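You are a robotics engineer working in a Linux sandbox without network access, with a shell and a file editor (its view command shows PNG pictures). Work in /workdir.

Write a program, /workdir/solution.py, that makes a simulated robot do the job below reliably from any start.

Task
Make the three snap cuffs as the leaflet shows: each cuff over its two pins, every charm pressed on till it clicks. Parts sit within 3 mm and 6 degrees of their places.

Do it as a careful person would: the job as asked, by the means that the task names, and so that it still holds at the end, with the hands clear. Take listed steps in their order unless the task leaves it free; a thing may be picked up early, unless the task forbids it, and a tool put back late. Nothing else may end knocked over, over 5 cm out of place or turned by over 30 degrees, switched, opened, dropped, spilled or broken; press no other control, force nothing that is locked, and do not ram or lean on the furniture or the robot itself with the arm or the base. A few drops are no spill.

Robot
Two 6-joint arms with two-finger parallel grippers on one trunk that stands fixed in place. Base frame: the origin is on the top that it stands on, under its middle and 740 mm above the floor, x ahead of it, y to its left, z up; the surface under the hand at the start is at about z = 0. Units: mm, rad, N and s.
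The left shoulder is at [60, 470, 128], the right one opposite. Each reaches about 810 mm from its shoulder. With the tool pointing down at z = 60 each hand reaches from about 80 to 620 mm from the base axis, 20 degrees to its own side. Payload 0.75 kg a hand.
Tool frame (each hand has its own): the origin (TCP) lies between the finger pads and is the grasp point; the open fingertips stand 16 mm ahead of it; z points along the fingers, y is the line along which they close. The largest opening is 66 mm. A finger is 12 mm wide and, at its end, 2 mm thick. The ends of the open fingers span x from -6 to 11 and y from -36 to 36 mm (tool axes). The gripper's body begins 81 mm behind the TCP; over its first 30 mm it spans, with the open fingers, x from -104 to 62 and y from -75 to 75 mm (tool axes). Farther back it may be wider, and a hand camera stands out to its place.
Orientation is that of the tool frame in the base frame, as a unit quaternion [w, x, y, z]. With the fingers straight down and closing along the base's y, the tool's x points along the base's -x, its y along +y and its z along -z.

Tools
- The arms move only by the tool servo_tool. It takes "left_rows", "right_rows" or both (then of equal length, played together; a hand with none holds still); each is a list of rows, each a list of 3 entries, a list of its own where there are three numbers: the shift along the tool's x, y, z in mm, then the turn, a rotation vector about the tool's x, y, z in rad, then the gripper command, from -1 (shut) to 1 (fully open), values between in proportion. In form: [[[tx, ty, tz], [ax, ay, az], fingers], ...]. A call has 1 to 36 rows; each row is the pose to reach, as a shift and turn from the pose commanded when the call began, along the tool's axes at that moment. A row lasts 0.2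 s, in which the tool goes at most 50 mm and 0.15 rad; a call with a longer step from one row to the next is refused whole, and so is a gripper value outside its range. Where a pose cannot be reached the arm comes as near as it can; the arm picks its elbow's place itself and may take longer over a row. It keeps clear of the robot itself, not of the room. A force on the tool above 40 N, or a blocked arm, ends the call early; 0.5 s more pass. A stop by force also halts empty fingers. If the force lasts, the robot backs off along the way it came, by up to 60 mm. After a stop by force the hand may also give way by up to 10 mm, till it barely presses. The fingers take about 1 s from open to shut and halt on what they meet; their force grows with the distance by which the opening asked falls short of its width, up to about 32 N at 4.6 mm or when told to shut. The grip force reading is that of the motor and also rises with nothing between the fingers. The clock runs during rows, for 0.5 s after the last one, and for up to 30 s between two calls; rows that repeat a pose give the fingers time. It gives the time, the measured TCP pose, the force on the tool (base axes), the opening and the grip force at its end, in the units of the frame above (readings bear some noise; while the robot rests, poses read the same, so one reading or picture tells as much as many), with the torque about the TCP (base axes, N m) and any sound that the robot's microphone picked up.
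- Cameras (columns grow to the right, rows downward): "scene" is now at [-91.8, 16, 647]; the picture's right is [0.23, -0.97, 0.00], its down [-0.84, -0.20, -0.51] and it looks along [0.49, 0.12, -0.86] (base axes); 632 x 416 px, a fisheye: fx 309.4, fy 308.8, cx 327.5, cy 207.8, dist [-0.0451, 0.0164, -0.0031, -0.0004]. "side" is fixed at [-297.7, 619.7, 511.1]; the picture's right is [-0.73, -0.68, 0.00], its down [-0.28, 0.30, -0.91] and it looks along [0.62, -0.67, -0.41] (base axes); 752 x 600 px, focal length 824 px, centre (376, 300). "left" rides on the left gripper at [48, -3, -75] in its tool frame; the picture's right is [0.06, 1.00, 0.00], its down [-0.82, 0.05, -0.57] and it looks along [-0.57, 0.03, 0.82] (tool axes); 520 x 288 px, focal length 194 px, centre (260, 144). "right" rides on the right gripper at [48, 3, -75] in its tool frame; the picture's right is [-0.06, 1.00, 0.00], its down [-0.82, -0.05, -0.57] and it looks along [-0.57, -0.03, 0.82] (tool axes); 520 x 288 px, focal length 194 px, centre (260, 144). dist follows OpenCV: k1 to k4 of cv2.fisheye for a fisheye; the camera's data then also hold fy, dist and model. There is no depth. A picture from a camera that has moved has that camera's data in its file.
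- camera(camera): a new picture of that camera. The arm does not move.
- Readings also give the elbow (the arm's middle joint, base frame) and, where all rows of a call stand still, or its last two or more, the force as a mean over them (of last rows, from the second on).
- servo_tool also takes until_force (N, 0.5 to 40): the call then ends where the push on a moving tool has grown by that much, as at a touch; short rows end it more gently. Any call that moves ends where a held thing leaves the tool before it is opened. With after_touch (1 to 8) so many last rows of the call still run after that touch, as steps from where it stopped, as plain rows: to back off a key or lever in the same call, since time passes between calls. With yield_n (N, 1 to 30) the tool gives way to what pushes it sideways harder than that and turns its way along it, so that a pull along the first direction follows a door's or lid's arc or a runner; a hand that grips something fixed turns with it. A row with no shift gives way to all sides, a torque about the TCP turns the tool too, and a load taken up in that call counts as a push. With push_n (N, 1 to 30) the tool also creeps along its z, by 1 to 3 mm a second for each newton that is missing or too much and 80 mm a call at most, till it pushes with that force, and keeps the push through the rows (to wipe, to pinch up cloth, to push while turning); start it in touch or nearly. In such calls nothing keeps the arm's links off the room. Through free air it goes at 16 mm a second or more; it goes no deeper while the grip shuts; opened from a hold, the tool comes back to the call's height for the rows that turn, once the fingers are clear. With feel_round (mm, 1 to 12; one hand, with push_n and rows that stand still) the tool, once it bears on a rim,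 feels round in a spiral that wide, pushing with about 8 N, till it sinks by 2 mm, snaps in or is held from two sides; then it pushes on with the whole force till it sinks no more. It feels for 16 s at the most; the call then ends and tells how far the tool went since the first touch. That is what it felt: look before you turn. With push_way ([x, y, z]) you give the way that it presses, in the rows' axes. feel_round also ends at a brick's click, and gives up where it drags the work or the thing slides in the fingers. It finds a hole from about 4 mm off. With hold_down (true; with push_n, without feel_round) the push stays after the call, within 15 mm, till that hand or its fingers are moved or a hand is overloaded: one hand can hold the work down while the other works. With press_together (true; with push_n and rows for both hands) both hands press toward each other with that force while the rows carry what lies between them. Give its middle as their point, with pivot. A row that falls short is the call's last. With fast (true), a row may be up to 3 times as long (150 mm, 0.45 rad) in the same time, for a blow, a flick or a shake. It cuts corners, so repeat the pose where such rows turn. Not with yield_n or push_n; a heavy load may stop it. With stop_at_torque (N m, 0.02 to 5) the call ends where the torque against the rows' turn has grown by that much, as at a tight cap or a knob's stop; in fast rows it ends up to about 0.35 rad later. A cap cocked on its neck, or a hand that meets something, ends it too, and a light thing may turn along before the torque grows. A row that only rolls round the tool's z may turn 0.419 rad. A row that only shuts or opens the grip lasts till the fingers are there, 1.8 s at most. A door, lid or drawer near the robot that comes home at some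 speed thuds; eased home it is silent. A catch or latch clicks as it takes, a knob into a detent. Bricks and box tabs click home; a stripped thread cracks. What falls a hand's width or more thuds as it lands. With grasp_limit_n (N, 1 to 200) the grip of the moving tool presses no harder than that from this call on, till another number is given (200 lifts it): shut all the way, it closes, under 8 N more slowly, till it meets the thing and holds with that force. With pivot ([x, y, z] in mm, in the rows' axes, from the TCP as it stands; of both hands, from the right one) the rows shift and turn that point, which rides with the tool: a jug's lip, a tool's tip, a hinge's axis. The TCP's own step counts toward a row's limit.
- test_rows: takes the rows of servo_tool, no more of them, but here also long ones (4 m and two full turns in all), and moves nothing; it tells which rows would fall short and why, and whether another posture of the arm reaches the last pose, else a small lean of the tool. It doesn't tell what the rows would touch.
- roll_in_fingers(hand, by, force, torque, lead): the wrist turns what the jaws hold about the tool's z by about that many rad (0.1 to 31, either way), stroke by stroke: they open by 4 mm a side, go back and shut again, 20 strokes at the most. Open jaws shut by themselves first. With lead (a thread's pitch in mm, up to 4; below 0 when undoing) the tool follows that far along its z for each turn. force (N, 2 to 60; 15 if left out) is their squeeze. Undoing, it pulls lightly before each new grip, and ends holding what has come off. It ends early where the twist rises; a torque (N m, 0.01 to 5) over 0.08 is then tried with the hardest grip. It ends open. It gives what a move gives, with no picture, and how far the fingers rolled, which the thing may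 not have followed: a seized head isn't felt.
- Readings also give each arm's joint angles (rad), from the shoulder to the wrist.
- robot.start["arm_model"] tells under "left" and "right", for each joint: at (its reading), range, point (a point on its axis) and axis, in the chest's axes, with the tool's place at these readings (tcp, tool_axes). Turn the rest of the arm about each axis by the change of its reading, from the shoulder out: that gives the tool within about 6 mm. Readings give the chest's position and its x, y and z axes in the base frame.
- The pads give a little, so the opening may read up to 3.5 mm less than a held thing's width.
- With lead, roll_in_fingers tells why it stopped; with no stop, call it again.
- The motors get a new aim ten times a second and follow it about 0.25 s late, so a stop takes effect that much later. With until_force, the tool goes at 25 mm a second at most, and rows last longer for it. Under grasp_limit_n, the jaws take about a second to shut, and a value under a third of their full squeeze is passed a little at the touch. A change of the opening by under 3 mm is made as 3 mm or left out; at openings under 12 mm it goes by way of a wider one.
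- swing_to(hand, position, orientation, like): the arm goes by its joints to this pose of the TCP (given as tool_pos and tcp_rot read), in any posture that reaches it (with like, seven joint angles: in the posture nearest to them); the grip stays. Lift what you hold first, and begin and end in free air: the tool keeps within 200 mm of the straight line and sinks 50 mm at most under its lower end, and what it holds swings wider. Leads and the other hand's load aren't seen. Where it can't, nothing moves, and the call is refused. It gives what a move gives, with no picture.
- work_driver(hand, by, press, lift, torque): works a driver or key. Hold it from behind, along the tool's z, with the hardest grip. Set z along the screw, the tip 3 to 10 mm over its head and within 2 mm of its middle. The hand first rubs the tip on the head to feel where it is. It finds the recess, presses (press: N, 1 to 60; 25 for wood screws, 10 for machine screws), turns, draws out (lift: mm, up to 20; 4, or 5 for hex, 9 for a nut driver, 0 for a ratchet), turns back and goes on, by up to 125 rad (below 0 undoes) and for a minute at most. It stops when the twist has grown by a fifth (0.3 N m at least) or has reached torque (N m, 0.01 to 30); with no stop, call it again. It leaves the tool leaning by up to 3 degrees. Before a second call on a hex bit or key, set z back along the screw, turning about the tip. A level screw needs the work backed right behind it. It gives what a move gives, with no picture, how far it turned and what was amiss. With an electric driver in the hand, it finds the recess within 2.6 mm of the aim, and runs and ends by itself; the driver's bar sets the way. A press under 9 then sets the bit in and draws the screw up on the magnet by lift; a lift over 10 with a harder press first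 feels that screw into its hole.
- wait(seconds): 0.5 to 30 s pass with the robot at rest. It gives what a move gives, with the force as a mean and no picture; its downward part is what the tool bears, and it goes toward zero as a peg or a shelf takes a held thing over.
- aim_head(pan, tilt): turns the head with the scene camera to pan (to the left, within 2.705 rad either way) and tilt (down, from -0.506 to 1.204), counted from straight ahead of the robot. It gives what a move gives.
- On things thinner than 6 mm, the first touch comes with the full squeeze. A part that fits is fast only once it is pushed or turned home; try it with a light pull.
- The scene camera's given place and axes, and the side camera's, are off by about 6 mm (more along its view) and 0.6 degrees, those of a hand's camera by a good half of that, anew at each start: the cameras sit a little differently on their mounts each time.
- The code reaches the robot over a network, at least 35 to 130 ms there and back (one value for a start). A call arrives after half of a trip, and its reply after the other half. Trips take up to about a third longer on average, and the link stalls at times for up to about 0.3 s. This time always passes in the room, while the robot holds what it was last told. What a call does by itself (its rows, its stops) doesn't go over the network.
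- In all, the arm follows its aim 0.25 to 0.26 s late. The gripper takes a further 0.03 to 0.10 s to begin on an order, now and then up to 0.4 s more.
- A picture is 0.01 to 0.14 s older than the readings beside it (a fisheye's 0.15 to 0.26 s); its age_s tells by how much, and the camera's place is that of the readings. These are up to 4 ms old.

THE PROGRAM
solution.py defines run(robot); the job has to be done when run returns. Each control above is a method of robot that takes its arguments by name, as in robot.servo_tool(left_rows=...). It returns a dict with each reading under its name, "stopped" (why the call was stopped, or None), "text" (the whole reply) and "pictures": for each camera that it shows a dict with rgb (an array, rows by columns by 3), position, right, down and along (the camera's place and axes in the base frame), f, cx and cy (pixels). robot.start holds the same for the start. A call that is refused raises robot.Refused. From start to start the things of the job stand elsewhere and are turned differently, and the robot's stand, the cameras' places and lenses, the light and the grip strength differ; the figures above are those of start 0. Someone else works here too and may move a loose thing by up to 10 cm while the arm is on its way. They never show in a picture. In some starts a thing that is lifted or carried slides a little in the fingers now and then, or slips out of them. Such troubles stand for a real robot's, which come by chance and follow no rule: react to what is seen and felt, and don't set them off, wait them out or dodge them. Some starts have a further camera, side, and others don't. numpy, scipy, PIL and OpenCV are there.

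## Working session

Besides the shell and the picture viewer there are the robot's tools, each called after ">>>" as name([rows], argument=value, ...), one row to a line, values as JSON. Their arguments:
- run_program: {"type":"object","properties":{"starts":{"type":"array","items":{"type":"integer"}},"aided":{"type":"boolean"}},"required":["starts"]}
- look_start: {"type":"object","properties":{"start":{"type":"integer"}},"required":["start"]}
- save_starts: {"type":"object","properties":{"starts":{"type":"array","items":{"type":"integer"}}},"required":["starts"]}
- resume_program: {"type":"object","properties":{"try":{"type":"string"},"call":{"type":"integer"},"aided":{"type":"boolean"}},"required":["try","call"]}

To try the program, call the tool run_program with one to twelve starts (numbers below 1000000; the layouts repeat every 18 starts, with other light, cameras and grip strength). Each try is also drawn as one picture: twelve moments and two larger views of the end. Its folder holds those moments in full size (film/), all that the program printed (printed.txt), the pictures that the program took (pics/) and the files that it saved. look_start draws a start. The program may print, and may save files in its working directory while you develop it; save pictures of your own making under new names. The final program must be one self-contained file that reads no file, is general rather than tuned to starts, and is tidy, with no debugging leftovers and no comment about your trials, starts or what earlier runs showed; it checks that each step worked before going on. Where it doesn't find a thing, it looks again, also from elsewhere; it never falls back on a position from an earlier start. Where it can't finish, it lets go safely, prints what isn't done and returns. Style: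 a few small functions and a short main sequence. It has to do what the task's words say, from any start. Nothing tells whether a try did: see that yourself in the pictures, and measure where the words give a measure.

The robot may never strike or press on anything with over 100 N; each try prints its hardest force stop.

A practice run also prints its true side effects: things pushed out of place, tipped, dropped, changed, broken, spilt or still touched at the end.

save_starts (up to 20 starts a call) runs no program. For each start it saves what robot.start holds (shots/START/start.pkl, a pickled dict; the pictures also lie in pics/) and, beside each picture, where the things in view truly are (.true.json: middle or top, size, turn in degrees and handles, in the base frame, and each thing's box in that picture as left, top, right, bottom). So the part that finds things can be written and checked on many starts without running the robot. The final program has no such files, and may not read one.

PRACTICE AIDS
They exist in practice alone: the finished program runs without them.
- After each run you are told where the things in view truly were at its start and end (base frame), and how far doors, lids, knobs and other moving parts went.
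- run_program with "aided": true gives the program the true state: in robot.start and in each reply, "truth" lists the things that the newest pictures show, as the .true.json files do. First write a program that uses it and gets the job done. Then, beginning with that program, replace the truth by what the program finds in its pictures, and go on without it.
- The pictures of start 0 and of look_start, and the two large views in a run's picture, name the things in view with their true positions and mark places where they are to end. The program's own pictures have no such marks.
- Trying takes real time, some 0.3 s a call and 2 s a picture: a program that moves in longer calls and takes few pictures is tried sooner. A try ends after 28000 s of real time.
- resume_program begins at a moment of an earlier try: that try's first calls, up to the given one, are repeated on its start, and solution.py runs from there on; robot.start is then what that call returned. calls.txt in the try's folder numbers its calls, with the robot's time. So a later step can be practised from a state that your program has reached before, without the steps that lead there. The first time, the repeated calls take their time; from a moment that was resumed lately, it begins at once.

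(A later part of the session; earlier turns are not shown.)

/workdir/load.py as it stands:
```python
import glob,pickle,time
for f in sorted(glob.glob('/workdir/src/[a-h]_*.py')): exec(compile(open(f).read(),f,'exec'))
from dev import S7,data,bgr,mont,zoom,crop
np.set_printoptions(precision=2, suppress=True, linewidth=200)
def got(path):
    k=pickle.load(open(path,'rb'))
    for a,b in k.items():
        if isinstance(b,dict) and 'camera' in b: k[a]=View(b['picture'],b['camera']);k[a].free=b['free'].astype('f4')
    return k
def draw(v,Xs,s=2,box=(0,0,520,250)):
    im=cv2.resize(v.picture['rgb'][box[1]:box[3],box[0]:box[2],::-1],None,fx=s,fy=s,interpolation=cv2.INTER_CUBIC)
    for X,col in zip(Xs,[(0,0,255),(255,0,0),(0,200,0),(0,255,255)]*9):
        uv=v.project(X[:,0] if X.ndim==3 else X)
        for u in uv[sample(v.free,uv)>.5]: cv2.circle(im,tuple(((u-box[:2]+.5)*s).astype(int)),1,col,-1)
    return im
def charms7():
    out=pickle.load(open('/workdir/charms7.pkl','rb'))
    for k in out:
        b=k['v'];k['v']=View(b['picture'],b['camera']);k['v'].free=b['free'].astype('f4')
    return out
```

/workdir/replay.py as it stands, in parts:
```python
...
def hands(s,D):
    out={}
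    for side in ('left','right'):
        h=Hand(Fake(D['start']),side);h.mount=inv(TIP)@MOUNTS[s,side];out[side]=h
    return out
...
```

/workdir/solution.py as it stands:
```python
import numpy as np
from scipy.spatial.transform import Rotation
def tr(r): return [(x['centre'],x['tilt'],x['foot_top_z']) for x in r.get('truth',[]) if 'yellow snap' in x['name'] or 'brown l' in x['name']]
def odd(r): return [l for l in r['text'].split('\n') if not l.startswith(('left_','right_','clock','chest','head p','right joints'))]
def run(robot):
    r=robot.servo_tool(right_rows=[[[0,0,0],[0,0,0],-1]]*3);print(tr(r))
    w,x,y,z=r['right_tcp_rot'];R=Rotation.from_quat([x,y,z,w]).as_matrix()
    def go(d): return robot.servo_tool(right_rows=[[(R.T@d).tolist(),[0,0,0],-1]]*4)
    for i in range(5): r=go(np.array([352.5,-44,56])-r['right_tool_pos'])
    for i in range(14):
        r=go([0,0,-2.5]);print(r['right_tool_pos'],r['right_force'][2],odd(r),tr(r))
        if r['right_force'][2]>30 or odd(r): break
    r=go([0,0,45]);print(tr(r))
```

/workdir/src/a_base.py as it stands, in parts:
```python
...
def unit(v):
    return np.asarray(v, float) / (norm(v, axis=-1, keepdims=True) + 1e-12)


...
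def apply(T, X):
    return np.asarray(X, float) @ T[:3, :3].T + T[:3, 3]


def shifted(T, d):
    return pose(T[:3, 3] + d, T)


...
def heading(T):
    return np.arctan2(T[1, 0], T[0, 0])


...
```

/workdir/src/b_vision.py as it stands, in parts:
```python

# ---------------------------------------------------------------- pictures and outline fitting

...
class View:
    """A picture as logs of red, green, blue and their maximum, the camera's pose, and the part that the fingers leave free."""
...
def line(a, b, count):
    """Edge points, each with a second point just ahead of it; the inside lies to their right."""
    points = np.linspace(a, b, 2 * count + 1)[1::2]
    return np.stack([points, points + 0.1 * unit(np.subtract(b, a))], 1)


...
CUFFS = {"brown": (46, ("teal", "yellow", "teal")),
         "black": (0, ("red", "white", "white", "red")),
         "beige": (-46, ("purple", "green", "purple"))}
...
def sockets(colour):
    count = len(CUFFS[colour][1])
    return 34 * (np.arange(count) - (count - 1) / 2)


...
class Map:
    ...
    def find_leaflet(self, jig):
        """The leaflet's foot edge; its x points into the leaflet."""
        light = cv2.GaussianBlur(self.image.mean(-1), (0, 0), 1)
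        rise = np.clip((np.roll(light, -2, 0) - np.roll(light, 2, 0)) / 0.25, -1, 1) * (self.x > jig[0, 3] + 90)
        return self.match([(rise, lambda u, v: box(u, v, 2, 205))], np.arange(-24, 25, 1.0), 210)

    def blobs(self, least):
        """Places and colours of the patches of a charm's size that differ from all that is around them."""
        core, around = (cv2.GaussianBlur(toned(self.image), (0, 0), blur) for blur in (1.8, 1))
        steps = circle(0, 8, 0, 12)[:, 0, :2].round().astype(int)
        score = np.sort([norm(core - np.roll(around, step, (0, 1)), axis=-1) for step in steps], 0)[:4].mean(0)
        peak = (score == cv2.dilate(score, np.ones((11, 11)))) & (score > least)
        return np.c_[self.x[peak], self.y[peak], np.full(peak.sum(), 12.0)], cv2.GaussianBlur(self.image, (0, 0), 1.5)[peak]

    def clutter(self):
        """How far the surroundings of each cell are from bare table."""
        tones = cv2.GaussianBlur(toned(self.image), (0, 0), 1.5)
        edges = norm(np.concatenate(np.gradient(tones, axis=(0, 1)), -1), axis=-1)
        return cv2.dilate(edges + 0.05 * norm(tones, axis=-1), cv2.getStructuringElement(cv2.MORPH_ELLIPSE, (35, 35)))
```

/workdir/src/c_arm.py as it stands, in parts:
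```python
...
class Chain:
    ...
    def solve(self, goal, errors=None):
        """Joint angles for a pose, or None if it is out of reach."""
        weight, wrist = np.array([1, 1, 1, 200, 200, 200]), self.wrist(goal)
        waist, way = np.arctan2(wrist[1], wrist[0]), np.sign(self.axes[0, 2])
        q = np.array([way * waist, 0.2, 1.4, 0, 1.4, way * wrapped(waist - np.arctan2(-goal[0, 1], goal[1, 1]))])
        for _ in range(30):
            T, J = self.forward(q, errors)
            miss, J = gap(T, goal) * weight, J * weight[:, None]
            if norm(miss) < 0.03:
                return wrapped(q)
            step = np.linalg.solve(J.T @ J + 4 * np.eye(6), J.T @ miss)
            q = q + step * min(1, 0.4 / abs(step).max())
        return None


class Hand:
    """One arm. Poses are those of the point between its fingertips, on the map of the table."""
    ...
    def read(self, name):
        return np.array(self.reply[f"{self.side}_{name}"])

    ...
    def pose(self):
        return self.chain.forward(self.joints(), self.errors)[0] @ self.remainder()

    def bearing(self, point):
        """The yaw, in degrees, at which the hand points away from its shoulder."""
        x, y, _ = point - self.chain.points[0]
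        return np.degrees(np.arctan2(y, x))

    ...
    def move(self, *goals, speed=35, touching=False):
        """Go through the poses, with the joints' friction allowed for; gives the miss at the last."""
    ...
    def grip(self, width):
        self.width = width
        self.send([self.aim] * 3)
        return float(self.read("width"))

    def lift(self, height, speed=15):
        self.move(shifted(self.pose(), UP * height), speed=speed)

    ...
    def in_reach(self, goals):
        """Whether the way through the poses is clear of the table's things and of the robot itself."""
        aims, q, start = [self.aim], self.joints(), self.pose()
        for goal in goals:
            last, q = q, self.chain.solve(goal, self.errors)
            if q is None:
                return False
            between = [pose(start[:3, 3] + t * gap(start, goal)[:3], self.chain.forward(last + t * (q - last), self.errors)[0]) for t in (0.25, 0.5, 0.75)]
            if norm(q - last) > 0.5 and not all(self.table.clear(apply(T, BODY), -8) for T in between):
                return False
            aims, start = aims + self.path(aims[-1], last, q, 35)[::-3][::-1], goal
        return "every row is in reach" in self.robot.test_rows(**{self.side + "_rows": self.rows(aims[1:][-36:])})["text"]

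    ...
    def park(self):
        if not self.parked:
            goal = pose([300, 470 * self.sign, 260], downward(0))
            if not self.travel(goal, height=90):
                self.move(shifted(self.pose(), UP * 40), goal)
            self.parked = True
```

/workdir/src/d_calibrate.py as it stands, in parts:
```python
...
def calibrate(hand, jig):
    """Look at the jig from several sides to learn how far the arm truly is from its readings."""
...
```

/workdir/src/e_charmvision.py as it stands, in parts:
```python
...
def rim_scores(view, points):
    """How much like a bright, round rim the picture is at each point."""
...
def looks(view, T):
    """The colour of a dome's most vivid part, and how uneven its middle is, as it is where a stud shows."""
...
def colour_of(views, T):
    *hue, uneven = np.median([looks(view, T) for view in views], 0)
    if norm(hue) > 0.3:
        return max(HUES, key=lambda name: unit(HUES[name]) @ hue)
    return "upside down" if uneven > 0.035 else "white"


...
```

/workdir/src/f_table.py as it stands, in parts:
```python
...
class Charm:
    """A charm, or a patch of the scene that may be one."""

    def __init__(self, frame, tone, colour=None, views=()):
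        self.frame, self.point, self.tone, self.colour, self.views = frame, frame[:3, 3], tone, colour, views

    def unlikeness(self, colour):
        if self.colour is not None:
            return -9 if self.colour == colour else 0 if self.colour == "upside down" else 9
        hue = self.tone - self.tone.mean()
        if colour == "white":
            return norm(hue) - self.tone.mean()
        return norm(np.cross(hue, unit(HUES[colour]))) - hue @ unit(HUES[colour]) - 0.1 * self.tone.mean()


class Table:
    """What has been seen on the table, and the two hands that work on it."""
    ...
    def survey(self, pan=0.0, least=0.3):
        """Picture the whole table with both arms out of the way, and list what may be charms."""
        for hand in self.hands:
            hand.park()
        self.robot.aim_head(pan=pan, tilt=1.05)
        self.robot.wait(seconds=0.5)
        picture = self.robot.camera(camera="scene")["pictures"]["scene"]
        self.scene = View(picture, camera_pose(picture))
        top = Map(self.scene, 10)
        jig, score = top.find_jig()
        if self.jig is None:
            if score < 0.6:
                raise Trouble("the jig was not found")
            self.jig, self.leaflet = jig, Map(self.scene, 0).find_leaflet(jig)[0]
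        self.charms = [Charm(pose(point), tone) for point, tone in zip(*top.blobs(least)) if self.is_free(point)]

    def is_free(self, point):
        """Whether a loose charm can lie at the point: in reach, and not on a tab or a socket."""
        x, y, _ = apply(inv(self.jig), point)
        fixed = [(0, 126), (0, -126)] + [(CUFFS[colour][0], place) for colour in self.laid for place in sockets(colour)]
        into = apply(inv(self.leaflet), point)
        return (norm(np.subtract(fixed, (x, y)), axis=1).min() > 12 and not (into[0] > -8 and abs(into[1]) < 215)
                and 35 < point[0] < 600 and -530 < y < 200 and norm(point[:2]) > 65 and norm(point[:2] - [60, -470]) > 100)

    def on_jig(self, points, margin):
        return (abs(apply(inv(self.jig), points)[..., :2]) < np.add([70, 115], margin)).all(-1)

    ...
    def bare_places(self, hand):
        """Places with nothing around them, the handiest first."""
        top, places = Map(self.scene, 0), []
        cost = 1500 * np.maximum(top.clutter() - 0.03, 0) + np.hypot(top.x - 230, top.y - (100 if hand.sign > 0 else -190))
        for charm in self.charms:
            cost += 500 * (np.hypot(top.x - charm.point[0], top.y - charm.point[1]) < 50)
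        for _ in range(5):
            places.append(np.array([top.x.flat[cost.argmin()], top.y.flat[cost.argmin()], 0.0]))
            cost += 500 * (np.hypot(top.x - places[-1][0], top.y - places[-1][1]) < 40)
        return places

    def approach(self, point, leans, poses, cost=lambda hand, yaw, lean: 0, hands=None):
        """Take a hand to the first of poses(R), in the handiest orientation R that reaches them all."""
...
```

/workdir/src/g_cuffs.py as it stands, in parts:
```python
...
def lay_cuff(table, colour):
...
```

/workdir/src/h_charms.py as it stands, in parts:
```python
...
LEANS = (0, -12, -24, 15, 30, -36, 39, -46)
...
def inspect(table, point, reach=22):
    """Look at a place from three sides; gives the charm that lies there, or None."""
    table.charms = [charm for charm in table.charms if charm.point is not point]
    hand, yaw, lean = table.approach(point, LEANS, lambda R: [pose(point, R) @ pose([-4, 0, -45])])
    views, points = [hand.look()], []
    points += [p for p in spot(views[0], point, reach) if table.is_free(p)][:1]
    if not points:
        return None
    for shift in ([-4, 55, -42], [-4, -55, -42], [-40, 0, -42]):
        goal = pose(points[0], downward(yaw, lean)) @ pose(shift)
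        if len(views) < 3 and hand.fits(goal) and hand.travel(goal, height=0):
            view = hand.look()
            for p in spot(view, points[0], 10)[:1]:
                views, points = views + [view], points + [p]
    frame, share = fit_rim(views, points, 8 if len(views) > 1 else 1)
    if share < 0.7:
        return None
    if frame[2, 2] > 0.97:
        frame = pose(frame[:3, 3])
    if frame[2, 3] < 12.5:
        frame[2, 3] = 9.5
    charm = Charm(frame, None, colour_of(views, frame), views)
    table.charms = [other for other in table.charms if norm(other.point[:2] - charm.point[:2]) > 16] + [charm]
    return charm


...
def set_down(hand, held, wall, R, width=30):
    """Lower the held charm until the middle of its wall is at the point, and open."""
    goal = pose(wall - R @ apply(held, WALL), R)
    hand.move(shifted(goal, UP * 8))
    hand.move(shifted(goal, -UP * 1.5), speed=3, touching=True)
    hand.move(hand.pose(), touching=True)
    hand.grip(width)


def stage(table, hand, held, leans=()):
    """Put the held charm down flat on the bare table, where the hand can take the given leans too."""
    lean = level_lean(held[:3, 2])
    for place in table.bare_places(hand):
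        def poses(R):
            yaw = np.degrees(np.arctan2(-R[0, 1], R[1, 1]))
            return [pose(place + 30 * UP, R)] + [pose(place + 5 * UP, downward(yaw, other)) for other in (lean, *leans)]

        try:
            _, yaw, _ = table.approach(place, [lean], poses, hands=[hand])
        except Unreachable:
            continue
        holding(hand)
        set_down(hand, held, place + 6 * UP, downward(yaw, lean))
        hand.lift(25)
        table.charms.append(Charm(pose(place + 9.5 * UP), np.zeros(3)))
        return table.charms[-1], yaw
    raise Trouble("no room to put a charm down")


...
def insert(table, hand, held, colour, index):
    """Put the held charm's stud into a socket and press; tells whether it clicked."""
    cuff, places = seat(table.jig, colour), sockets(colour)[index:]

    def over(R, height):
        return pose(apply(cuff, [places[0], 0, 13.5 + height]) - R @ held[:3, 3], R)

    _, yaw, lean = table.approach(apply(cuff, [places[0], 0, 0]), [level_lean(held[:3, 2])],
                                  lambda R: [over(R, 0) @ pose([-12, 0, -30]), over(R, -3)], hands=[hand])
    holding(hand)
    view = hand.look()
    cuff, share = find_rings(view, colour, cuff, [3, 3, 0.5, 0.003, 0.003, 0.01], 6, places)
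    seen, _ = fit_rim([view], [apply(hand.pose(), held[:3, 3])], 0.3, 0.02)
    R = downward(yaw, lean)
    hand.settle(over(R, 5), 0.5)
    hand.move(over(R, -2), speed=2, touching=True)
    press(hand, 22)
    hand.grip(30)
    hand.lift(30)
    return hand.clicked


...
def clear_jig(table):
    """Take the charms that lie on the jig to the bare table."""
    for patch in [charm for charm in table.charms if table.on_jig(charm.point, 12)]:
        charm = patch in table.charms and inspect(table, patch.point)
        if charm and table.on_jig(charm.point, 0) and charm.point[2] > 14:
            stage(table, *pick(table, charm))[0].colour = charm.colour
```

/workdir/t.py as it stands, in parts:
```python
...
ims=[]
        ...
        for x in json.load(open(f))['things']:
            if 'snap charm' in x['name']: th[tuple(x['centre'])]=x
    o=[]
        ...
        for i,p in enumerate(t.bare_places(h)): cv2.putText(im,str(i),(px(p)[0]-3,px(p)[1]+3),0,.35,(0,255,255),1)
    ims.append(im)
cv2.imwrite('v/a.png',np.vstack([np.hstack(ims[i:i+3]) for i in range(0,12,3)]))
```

View /workdir/v/a.png

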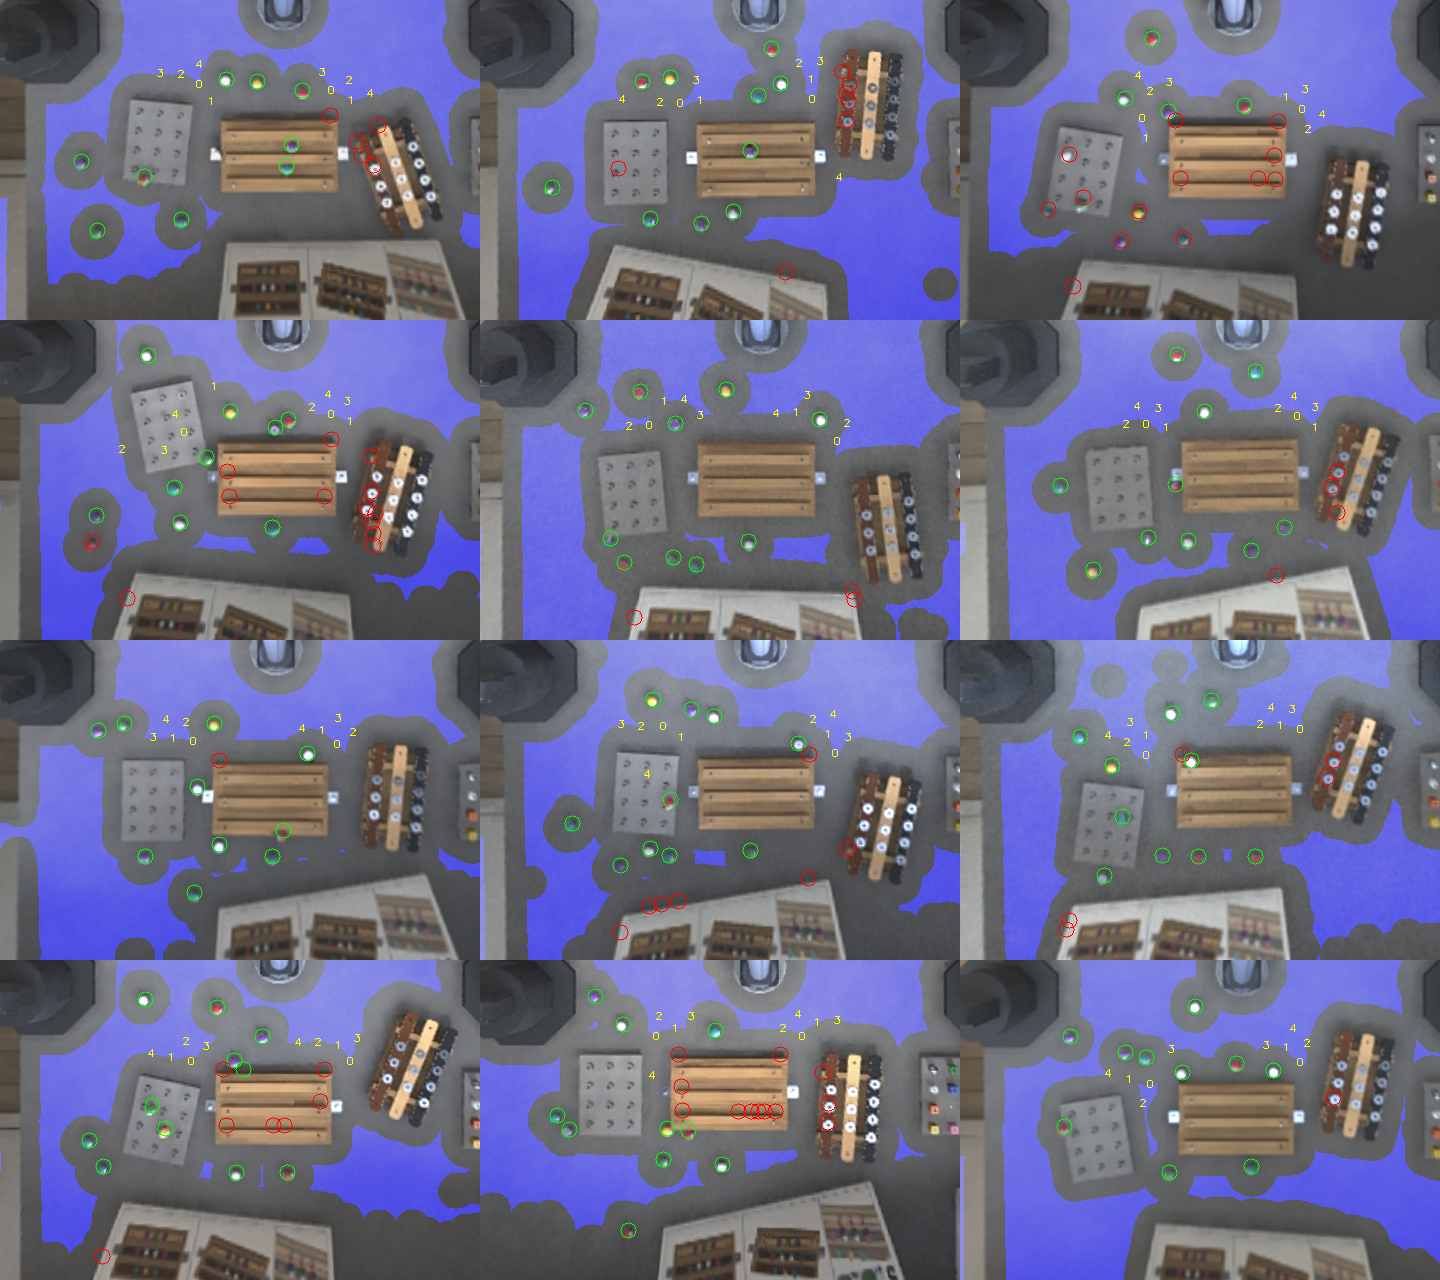

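```bash
cd /workdir; python - <<'E'
s=open('/workdir/src/f_table.py').read()
s=s.replace("cost = 1500 * np.maximum(top.clutter() - 0.03, 0) + np.hypot","cost = 8000 * np.maximum(top.clutter() - 0.025, 0) + np.hypot")
s=s.replace('''in reach, and not on a tab or a socket."""
        x, y, _ = apply(inv(self.jig), point)
        fixed = [(0, 126), (0, -126)] + [(CUFFS[colour][0], place) for colour in self.laid for place in sockets(colour)]
        into = apply(inv(self.leaflet), point)
        return (norm(np.subtract(fixed, (x, y)), axis=1).min() > 12 and not (into[0] > -8 and abs(into[1]) < 215)
                and 35 < point[0] < 600 and -530 < y < 200 and norm(point[:2]) > 65 and norm(point[:2] - [60, -470]) > 100)''','''in reach, and not on a socket or the leaflet."""
        x, y, _ = apply(inv(self.jig), point)
        into = apply(inv(self.leaflet), point)
        return (all(np.hypot(x - CUFFS[colour][0], y - sockets(colour)).min() > 14 for colour in self.laid)
                and not (into[0] > -12 and abs(into[1]) < 240) and 35 < point[0] < 600 and -530 < y < 200
                and norm(point[:2]) > 65 and norm(point[:2] - [60, -470]) > 100)''')
open('/workdir/src/f_table.py','w').write(s)
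s=open('t.py').read()
s=s.replace("    ims.append(im)","    cv2.line(im,px(apply(t.leaflet,[0,205,0])),px(apply(t.leaflet,[0,-205,0])),(0,255,255),1);print('leaf',Map(t.scene,0).find_leaflet(t.jig)[1]);ims.append(im)")
open('t.py','w').write(s)
E
python t.py | grep leaf | tr '\n' ' '
```

```text
leaf 1.0 leaf 0.99999994 leaf 0.9997772 leaf 1.0 leaf 0.99999994 leaf 0.99999994 leaf 1.0000001 leaf 1.0000001 leaf 1.0 leaf 0.9999952 leaf 1.0 leaf 1.0 
```

View /workdir/v/a.png

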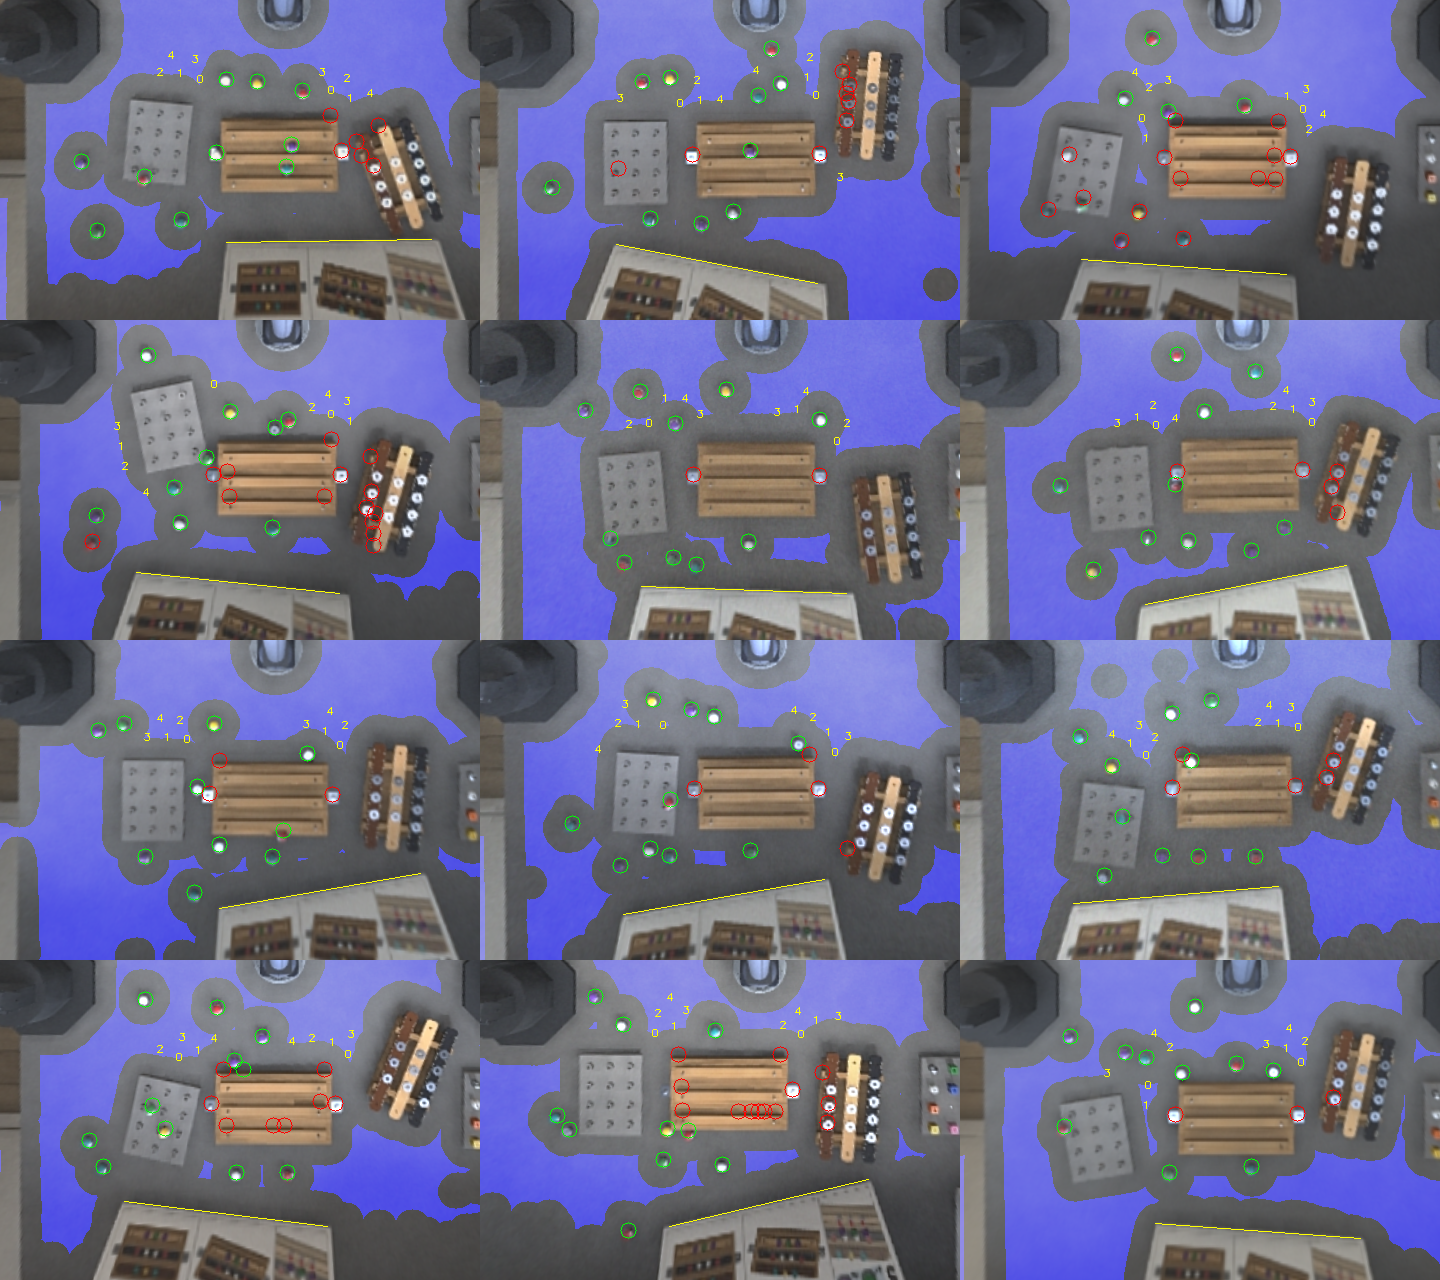

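```bash
cd /workdir; df -h . | tail -1; ls runs/019_start4 runs/019_start4/pics | head -50 | tr '\n' ' '; sed -n 1,12p runs/019_start4/calls.txt | cut -c1-160; tail -2 runs/019_start4/calls.txt | cut -c1-160; cat runs/019_start4/pics/*right.json | head -c 600
```

```text
/dev/vda        252G  2.3G   79G   3% /
runs/019_start4: calls.txt film film.png k000.pkl k001.pkl k002.pkl log.pkl pics printed.txt solution.py  runs/019_start4/pics: 000_left.json 000_left.png 000_right.json 000_right.png 000_scene.json 000_scene.png 000_side.json 000_side.png 006_scene.json 006_scene.png 010_right.json 010_right.png 012_right.json 012_right.png 015_right.json 015_right.png 017_right.json 017_right.png 020_right.json 020_right.png 023_right.json 023_right.png 025_right.json 025_right.png 028_right.json 028_right.png 031_right.json 031_right.png 038_left.json 038_left.png 040_left.json 040_left.png 043_left.json 043_left.png 047_left.json 047_left.png 050_left.json 1 4.8 s servo_tool
2 8.8 s servo_tool
3 10.0 s aim_head
4 11.1 s wait
5 11.2 s camera
6 17.0 s servo_tool
7 18.2 s servo_tool
8 18.3 s camera
9 20.1 s servo_tool
10 20.2 s camera
11 22.2 s servo_tool
12 22.3 s camera
247 444.7 s servo_tool
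248 449.7 s servo_tool
{"position": [296.1, -236.6, 341.5], "right": [0.0586, 0.9982, -0.0077], "down": [0.8213, -0.0438, 0.5688], "along": [0.5675, -0.0396, -0.8224], "f": 193.5, "cx": 260.0, "cy": 144.0, "age_s": 0.027}{"position": [299.6, -147.5, 243.7], "right": [-0.9979, 0.0618, -0.0194], "down": [0.0472, 0.899, 0.4353], "along": [0.0444, 0.4335, -0.9], "f": 193.5, "cx": 260.0, "cy": 144.0, "age_s": 0.02}{"position": [299.6, -147.3, 243.7], "right": [-0.9979, 0.0617, -0.0195], "down": [0.047, 0.8988, 0.4357], "along": [0.0445, 0.4339, -0.8999], "f": 193.5, "cx": 260.0, "cy": 144.0, "age_s": 0.046}{"position": [
```

```bash
cd /workdir; python - <<'E'
s=open('/workdir/src/f_table.py').read()
s=s.replace('''    def __init__(self, frame, tone, colour=None, views=()):
        self.frame, self.point, self.tone, self.colour, self.views = frame, frame[:3, 3], tone, colour, views
''','''    def __init__(self, frame, colour=None, views=(), tone=np.zeros(3), doubt=0):
        self.frame, self.point, self.colour, self.views, self.tone, self.doubt = frame, frame[:3, 3], colour, views, tone, doubt
''')
s=s.replace("return norm(hue) - self.tone.mean()","return self.doubt + norm(hue) - 0.5 * self.tone.mean()")
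s=s.replace("return norm(np.cross(hue, unit(HUES[colour]))) - hue @ unit(HUES[colour]) - 0.1 * self.tone.mean()","return self.doubt + norm(np.cross(hue, unit(HUES[colour]))) - hue @ unit(HUES[colour])")
s=s.replace('''        self.charms = [Charm(pose(point), tone) for point, tone in zip(*top.blobs(least)) if self.is_free(point)]
''','''        tabs = apply(self.jig, [[0, 126, 12], [0, -126, 12]])
        self.charms = [Charm(pose(point), tone=tone, doubt=3 * max(0.42 - score, 0) + 0.6 * (norm(tabs - point, axis=1).min() < 12))
                       for point, tone, score in zip(*top.blobs(least)) if self.is_free(point)]
''')
open('/workdir/src/f_table.py','w').write(s)
s=open('/workdir/src/b_vision.py').read()
s=s.replace("(0, 0), 1.5)[peak]","(0, 0), 1.5)[peak], score[peak]").replace("Places and colours of","Places, colours and scores of")
open('/workdir/src/b_vision.py','w').write(s)
s=open('/workdir/src/h_charms.py').read()
s=s.replace("Charm(frame, None, colour_of(views, frame), views)","Charm(frame, colour_of(views, frame), views)")
s=s.replace("Charm(pose(place + 9.5 * UP), np.zeros(3))","Charm(pose(place + 9.5 * UP))")
s=s.replace("    if share < 0.7:\n","    if share < 0.7 or frame[2, 3] < 5.5:\n")
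s=s.replace('''    hand, yaw, lean = table.approach(point, LEANS, lambda R: [pose(point, R) @ pose([-4, 0, -45])])
''','''    try:
        hand, yaw, lean = table.approach(point, LEANS, lambda R: [pose(point, R) @ pose([-4, 0, -45])])
    except Unreachable:
        return None
''')
s=s.replace("if table.on_jig(charm.point, 12)]:","if table.on_jig(charm.point, [12, 0]) and charm.doubt < 0.25]:")
open('/workdir/src/h_charms.py','w').write(s)
E
cat > src/i_main.py <<'E'


# ---------------------------------------------------------------- the job

def prepare(table):
    table.survey()
    for hand in table.hands:
        table.hands[hand is table.hands[0]].park()
        calibrate(hand, table.jig)


def let_go(table):
    """Lower whatever a hand still holds until it rests, and open."""
    for hand in table.hands:
        if hand.width == 0 and hand.read("width") > 10:
            for _ in range(30):
                if hand.pose()[2, 3] < 6 or hand.move(shifted(hand.pose(), -6 * UP), speed=3, touching=True)[2] < -4:
                    break
            hand.grip(hand.read("width") + 12)
            hand.lift(30)


def persist(table, step, *arguments):
    """Do a step; after a mishap, look at the table afresh and try again."""
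    for attempt in range(4):
        try:
            if attempt:
                let_go(table)
                table.survey(least=0.3 - 0.03 * attempt)
            step(table, *arguments)
            return True
        except (Trouble, table.robot.Refused) as trouble:
            print(f"Trouble: {trouble}")
    return False


def place_cuff(table, colour):
    clear_jig(table)
    table.survey()
    lay_cuff(table, colour)


def run(robot):
    table, undone = Table(robot), []
    prepare(table)
    for colour in CUFFS:
        if not persist(table, place_cuff, colour):
            undone.append(f"the {colour} cuff")
    table.survey()
    for colour, (_, names) in CUFFS.items():
        for index, name in enumerate(names):
            if colour not in table.laid or not persist(table, set_charm, colour, index):
                undone.append(f"the {name} charm on the {colour} cuff")
    let_go(table)
    for hand in table.hands:
        hand.park()
    print("Not done: " + ", ".join(undone) if undone else "All three cuffs are made.")
E
cat > src/dbg.py <<'E'


import pickle,traceback,time
np.set_printoptions(precision=1, suppress=True, linewidth=250)
DEG=np.array([1,1,1,57.3,57.3,57.3])
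class D: calls=0;clock=0;depth=0;lines=[];looks=[];sends=[];truth={};table=None;tests=0;pic=0;short=[]
def log(*a):
    D.lines.append('%4d %5.0f '%(D.calls,D.clock)+'  '*D.depth+' '.join(fmt(x) for x in a))
def fmt(x):
    if isinstance(x,np.ndarray):
        if x.shape==(4,4): return 'T(%.1f %.1f %.1f y%.1f t%.0f)'%(*x[:3,3],np.degrees(heading(x)),np.degrees(np.arccos(min(1,abs(x[2,2])))))
        return str(x) if x.size<9 else 'arr'
    if isinstance(x,float): return '%.2f'%x
    if isinstance(x,Charm): return 'Charm(%s %s n%d)'%(x.colour,fmt(x.frame),len(x.views))
    if isinstance(x,Hand): return x.side[0].upper()
    if isinstance(x,View): return 'v%d'%x.n
    if isinstance(x,Table) or callable(x): return ''
    if isinstance(x,(list,tuple)): return '['+' '.join(fmt(y) for y in x[:6])+']'
    return str(x)
class Proxy:
    def __init__(s,r): s.r=r;s.start=r.start;s.Refused=r.Refused
    def __getattr__(s,n):
        def f(**k):
            D.calls+=1;r=getattr(s.r,n)(**k);D.clock=r.get('clock',D.clock)
            if n=='test_rows':
                D.tests+=1
                if 'every row is in' not in r['text']: log('test',r['text'][:110].replace('\n',' '))
                return r
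            for l in r.get('text','').split('\n'):
                if l.startswith('heard') or 'out of reach' in l: log('>>',l[:120])
            if r.get('stopped'): log('>> STOP',r['stopped'][:150])
            if r.get('truth'): D.truth=r['truth']
            if n=='camera': D.pic=D.calls
            return r
        return f
def traced(f,name,pre=True,post=None):
    def g(*a,**k):
        if pre: log(name,*a)
        D.depth+=1
        try: r=f(*a,**k)
        except Exception as e: D.depth-=1;log(name,'!!',repr(e));raise
        D.depth-=1
        if post: log(name,'->',*post(r,*a))
        elif r is not None: log(name,*(() if pre else a),'->',r)
        return r
    return g
_init=View.__init__
def init_(s,*a): _init(s,*a);s.n=D.pic
View.__init__=init_
_look=Hand.look
def look_(s):
    v=_look(s);D.looks.append(dict(n=v.n,side=s.side,camera=v.camera,pose=s.pose(),free=np.packbits(v.free>0),truth=D.truth,pic={k:x for k,x in v.picture.items() if k!='rgb'},width=float(s.read('width'))));return v
Hand.look=look_
_send=Hand.send
def send_(s,aims):
    r=_send(s,aims);D.sends.append(dict(n=D.calls,side=s.side,aim=s.aim,r={k:v for k,v in s.reply.items() if k not in('pictures','text','truth')},pose=s.pose(),width=s.width));return r
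Hand.send=send_
def near(p):
    t=[x for x in D.truth if 'snap charm' in x['name']]
    if not t: return ''
    x=min(t,key=lambda x:norm(np.array(x['centre'][:2])-p[:2]));return 'TRUE %s %s t%s'%(x['name'].split()[0],x['centre'],x['tilt'])
def wrap():
    G=globals()
    for n in 'calibrate pick_cuff lower_cuff lay_cuff pick stage turn_over fetch insert set_charm clear_jig let_go close_on set_down push_home'.split():
        if n in G: G[n]=traced(G[n],n)
    G['inspect']=traced(inspect,'inspect',post=lambda r,t,p,*a:(r,near(p)))
    G['find_rings']=traced(find_rings,'rings',False,lambda r,v,c,g,*a:(v,c,r[0],gap(g,r[0])*DEG,float(r[1])))
    G['fit_rim']=traced(fit_rim,'rim',False,lambda r,v,p,*a:(v,r[0],r[0][:3,3]-p[0],float(r[1])))
    G['spot']=traced(spot,'spot',False,lambda r,v,p,*a:(v,[x-p for x in r],[float(rim_scores(v,x[None,None])[0,0]) for x in r]))
    G['press']=traced(press,'press',False,lambda r,h,*a:(r,[(round(s['pose'][2,3],1),round(s['r'][h.side+'_force'][2])) for s in D.sends[-14:]].__repr__().replace('np.float64','')))
    G['learn']=traced(learn,'learn',False,lambda r,h,j,s,i:(gap(j,s)*DEG,))
    Table.approach=traced(Table.approach,'approach',False,lambda r,*a:(r[0],'yaw %.0f (%.0f) lean %.0f'%(r[1],r[1]-r[0].bearing(a[1]),r[2])))
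    Table.survey=traced(Table.survey,'survey',False,lambda r,t:(t.scene,t.jig,' '.join('(%d,%d,%.1f)'%(*c.point[:2],c.doubt) for c in t.charms)))
    Hand.settle=traced(Hand.settle,'settle',False,lambda r,*a:(r*DEG,))
    Hand.grip=traced(Hand.grip,'grip',False,lambda r,h,w:(w,r))
    Hand.park=traced(Hand.park,'park',False)
    _move=Hand.move
    def move_(s,*g,**k):
        r=_move(s,*g,**k)
        if k.get('touching') or norm(r[:3])>4: log('move',g[-1],'miss',r*DEG,'F',s.read('force'))
        return r
    Hand.move=move_
    _ti=Table.__init__
    def ti(s,r): _ti(s,r);D.table=s
    Table.__init__=ti
_run=run
def run(robot):
    wrap();t0=time.process_time()
    try: (globals().get('trial') or _run)(Proxy(robot))
    except Exception: log(traceback.format_exc());print(traceback.format_exc()[-600:])
    finally:
        open('trace.txt','w').write('\n'.join(D.lines)+'\n');t=D.table
        pickle.dump(dict(looks=D.looks,sends=D.sends,jig=t.jig,leaflet=t.leaflet,start={k:v for k,v in robot.start.items() if k!='pictures'},hands={h.side:(h.errors,h.mount) for h in t.hands}),open('log.pkl','wb'))
        print('calls',D.calls,'tests',D.tests,'clock',D.clock,'cpu %.0f'%(time.process_time()-t0),'snaps',sum('heard' in l and 'snap' in l for l in D.lines))
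E
cat > mk <<'E'
#!/bin/bash
cd /workdir; cat src/[a-i]_*.py src/dbg.py "$@" > solution.py; python -m py_compile solution.py
E
sed -i 's/\[a-h\]_/[a-i]_/' load.py; ./mk; python -m pyflakes solution.py 2>&1 | head
```

```text
python3.13: No module named pyflakes
```

>>> run_program(starts=[0,4,14], aided=true)

```text
start 0: the program ran to its end; ended at 1218 s after 833 calls; force stops 0; side effects: none; picture: runs/022_start0/film.png
truly, at the start (base frame, mm): brown leather cuff middle [356.0, 185.0, 20.0], turned 19.0 degrees; black leather cuff middle [328.0, 265.0, 20.0], turned 19.0 degrees; beige leather cuff middle [342.0, 225.0, 20.0], turned 19.0 degrees; teal snap charm middle [324.0, 4.0, 19.0], turned 10.0 degrees; yellow snap charm middle [164.0, -53.0, 7.0], turned -123.0 degrees; teal snap charm middle [438.0, -206.0, 7.0], turned -95.0 degrees; red snap charm middle [348.0, -277.0, 15.0], turned -75.0 degrees; white snap charm middle [299.0, -130.0, 13.0], turned -133.0 degrees; white snap charm middle [157.0, -115.0, 7.0], turned 87.0 degrees; red snap charm middle [183.0, 37.0, 7.0], turned -165.0 degrees; purple snap charm middle [281.0, 15.0, 19.0], turned 57.0 degrees; green snap charm middle [458.0, -375.0, 7.0], turned 90.0 degrees; purple snap charm middle [321.0, -405.0, 7.0], turned -180.0 degrees; charm board middle [279.0, -251.0, 7.0], turned -96.0 degrees; cuff leaflet middle [576.0, 95.0, 133.0], turned -89.0 degrees; cuff rest middle [342.0, 225.0, 8.0], turned -71.0 degrees
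truly, at the end (base frame, mm): brown leather cuff middle [124.0, -164.0, 4.0], turned 15.0 degrees; black leather cuff middle [306.0, -9.0, 24.0], turned -90.0 degrees; beige leather cuff middle [260.0, -9.0, 24.0], turned -90.0 degrees; teal snap charm middle [196.0, 154.0, 7.0], turned -56.0 degrees; yellow snap charm middle [164.0, -53.0, 7.0], turned -123.0 degrees; teal snap charm middle [438.0, -206.0, 7.0], turned -95.0 degrees; red snap charm middle [306.0, 42.0, 32.0], turned -70.0 degrees; white snap charm middle [306.0, 8.0, 31.0], turned -132.0 degrees; white snap charm middle [306.0, -26.0, 31.0], turned 107.0 degrees; red snap charm middle [306.0, -60.0, 31.0], turned -160.0 degrees; purple snap charm middle [260.0, -43.0, 31.0], turned -24.0 degrees; green snap charm middle [260.0, -9.0, 31.0], turned 142.0 degrees; purple snap charm middle [260.0, 25.0, 31.0], turned -126.0 degrees; blue letter bead middle [291.0, 426.0, 15.0], turned -90.0 degrees; red letter bead middle [291.0, 502.0, 15.0], turned -90.0 degrees; purple letter bead middle [253.0, 464.0, 15.0], turned -90.0 degrees
Trouble: the brown cuff is not over its pins
Trouble: the brown cuff was not gripped
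Trouble: no hand reaches the brown cuff
Trouble: no hand reaches the brown cuff
Trouble: the beige cuff is not over its pins
Trouble: the beige cuff is not over its pins
NO CLICK
Not done: the brown cuff, the teal charm on the brown cuff, the yellow charm on the brown cuff, the teal charm on the brown cuff
calls 833 tests 158 clock 1217.6 cpu 41 snaps 6

start 4: the program ran to its end; ended at 1048 s after 849 calls; force stops 0; side effects: none; picture: runs/022_start4/film.png
truly, at the start (base frame, mm): brown leather cuff middle [324.0, 172.0, 20.0], turned -16.0 degrees; black leather cuff middle [347.0, 252.0, 20.0], turned -16.0 degrees; beige leather cuff middle [336.0, 212.0, 20.0], turned -16.0 degrees; teal snap charm middle [407.0, -18.0, 7.0], turned -116.0 degrees; yellow snap charm middle [179.0, -102.0, 7.0], turned -38.0 degrees; teal snap charm middle [328.0, -213.0, 7.0], turned -71.0 degrees; white snap charm middle [68.0, -265.0, 7.0], turned -63.0 degrees; white snap charm middle [395.0, -201.0, 7.0], turned 42.0 degrees; red snap charm middle [195.0, 14.0, 7.0], turned -177.0 degrees; purple snap charm middle [384.0, -366.0, 7.0], turned -64.0 degrees; green snap charm middle [265.0, -146.0, 15.0], turned 96.0 degrees; purple snap charm middle [211.0, -15.0, 7.0], turned 48.0 degrees; cuff rest middle [336.0, 212.0, 8.0], turned -106.0 degrees; charm board middle [206.0, -221.0, 7.0], turned -78.0 degrees; orange letter bead middle [329.0, 388.0, 15.0], turned -90.0 degrees; yellow letter bead middle [367.0, 388.0, 15.0], turned -90.0 degrees
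truly, at the end (base frame, mm): brown leather cuff middle [352.0, -10.0, 24.0], turned -90.0 degrees; black leather cuff middle [306.0, -9.0, 24.0], turned -90.0 degrees; beige leather cuff middle [259.0, -10.0, 24.0], turned -90.0 degrees; teal snap charm middle [351.0, 24.0, 32.0], turned -104.0 degrees; yellow snap charm middle [352.0, -10.0, 32.0], turned -46.0 degrees; teal snap charm middle [352.0, -44.0, 32.0], turned -48.0 degrees; white snap charm middle [306.0, -26.0, 32.0], turned -150.0 degrees; white snap charm middle [306.0, 8.0, 32.0], turned 77.0 degrees; red snap charm middle [306.0, -60.0, 31.0], turned -166.0 degrees; purple snap charm middle [384.0, -366.0, 7.0], turned -64.0 degrees; green snap charm middle [265.0, -146.0, 15.0], turned 96.0 degrees; purple snap charm middle [211.0, -15.0, 7.0], turned 48.0 degrees; teal round bead middle [291.0, 464.0, 15.0], turned 90.0 degrees; white round bead middle [329.0, 464.0, 15.0], turned 90.0 degrees; red letter bead middle [291.0, 502.0, 15.0], turned -90.0 degrees; black round bead middle [329.0, 502.0, 15.0], turned 90.0 degrees
Trouble: the beige cuff is not over its pins
Trouble: the beige cuff is not over its pins
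Trouble: the beige cuff is not over its pins
Trouble: the beige cuff is not over its pins
NO CLICK
NO CLICK
NO CLICK
NO CLICK
NO CLICK
NO CLICK
Not done: the beige cuff, the purple charm on the beige cuff, the green charm on the beige cuff, the purple charm on the beige cuff
calls 849 tests 240 clock 1047.7 cpu 38 snaps 1

start 14: the program ran to its end; ended at 1623 s after 1101 calls; force stops 3, the hardest at 46 N; side effects: none; picture: runs/022_start14/film.png
truly, at the start (base frame, mm): brown leather cuff middle [228.0, 192.0, 20.0], turned -10.0 degrees; black leather cuff middle [243.0, 275.0, 20.0], turned -10.0 degrees; beige leather cuff middle [236.0, 233.0, 20.0], turned -10.0 degrees; teal snap charm middle [431.0, -355.0, 7.0], turned 50.0 degrees; yellow snap charm middle [178.0, -234.0, 7.0], turned -46.0 degrees; teal snap charm middle [397.0, -129.0, 7.0], turned 69.0 degrees; red snap charm middle [177.0, -125.0, 7.0], turned 101.0 degrees; white snap charm middle [469.0, -209.0, 7.0], turned -106.0 degrees; white snap charm middle [308.0, -225.0, 18.0], turned 38.0 degrees; red snap charm middle [255.0, -236.0, 15.0], turned -165.0 degrees; purple snap charm middle [481.0, -254.0, 7.0], turned 10.0 degrees; green snap charm middle [148.0, -305.0, 7.0], turned 109.0 degrees; purple snap charm middle [326.0, -389.0, 7.0], turned 92.0 degrees; black round bead middle [367.0, 502.0, 15.0], turned 90.0 degrees; pink letter bead middle [367.0, 426.0, 15.0], turned -90.0 degrees; white round bead middle [329.0, 464.0, 15.0], turned 90.0 degrees
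truly, at the end (base frame, mm): brown leather cuff middle [387.0, -14.0, 4.0], turned -90.0 degrees; black leather cuff middle [306.0, -9.0, 24.0], turned -90.0 degrees; beige leather cuff middle [260.0, -9.0, 24.0], turned -90.0 degrees; teal snap charm middle [431.0, -355.0, 7.0], turned 50.0 degrees; yellow snap charm middle [178.0, -234.0, 7.0], turned -46.0 degrees; teal snap charm middle [397.0, -129.0, 7.0], turned 69.0 degrees; red snap charm middle [306.0, -60.0, 31.0], turned 90.0 degrees; white snap charm middle [305.0, 7.0, 32.0], turned -73.0 degrees; white snap charm middle [306.0, -26.0, 31.0], turned 48.0 degrees; red snap charm middle [305.0, 41.0, 32.0], turned -102.0 degrees; purple snap charm middle [260.0, 25.0, 31.0], turned 66.0 degrees; green snap charm middle [260.0, -9.0, 31.0], turned 136.0 degrees; purple snap charm middle [260.0, -43.0, 31.0], turned 140.0 degrees; teal round bead middle [291.0, 464.0, 15.0], turned 90.0 degrees; red letter bead middle [291.0, 502.0, 15.0], turned -90.0 degrees; pen end knob middle [253.0, 502.0, 16.0], turned 90.0 degrees
Trouble: the brown cuff is not over its pins
Trouble: the brown cuff was not gripped
Trouble: the brown cuff was not gripped
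Trouble: the brown cuff was not gripped
Trouble: the beige cuff is not over its pins
Trouble: the beige cuff is not over its pins
NO CLICK
NO CLICK
Not done: the brown cuff, the teal charm on the brown cuff, the yellow charm on the brown cuff, the teal charm on the brown cuff
calls 1101 tests 217 clock 1623.1 cpu 48 snaps 5
```

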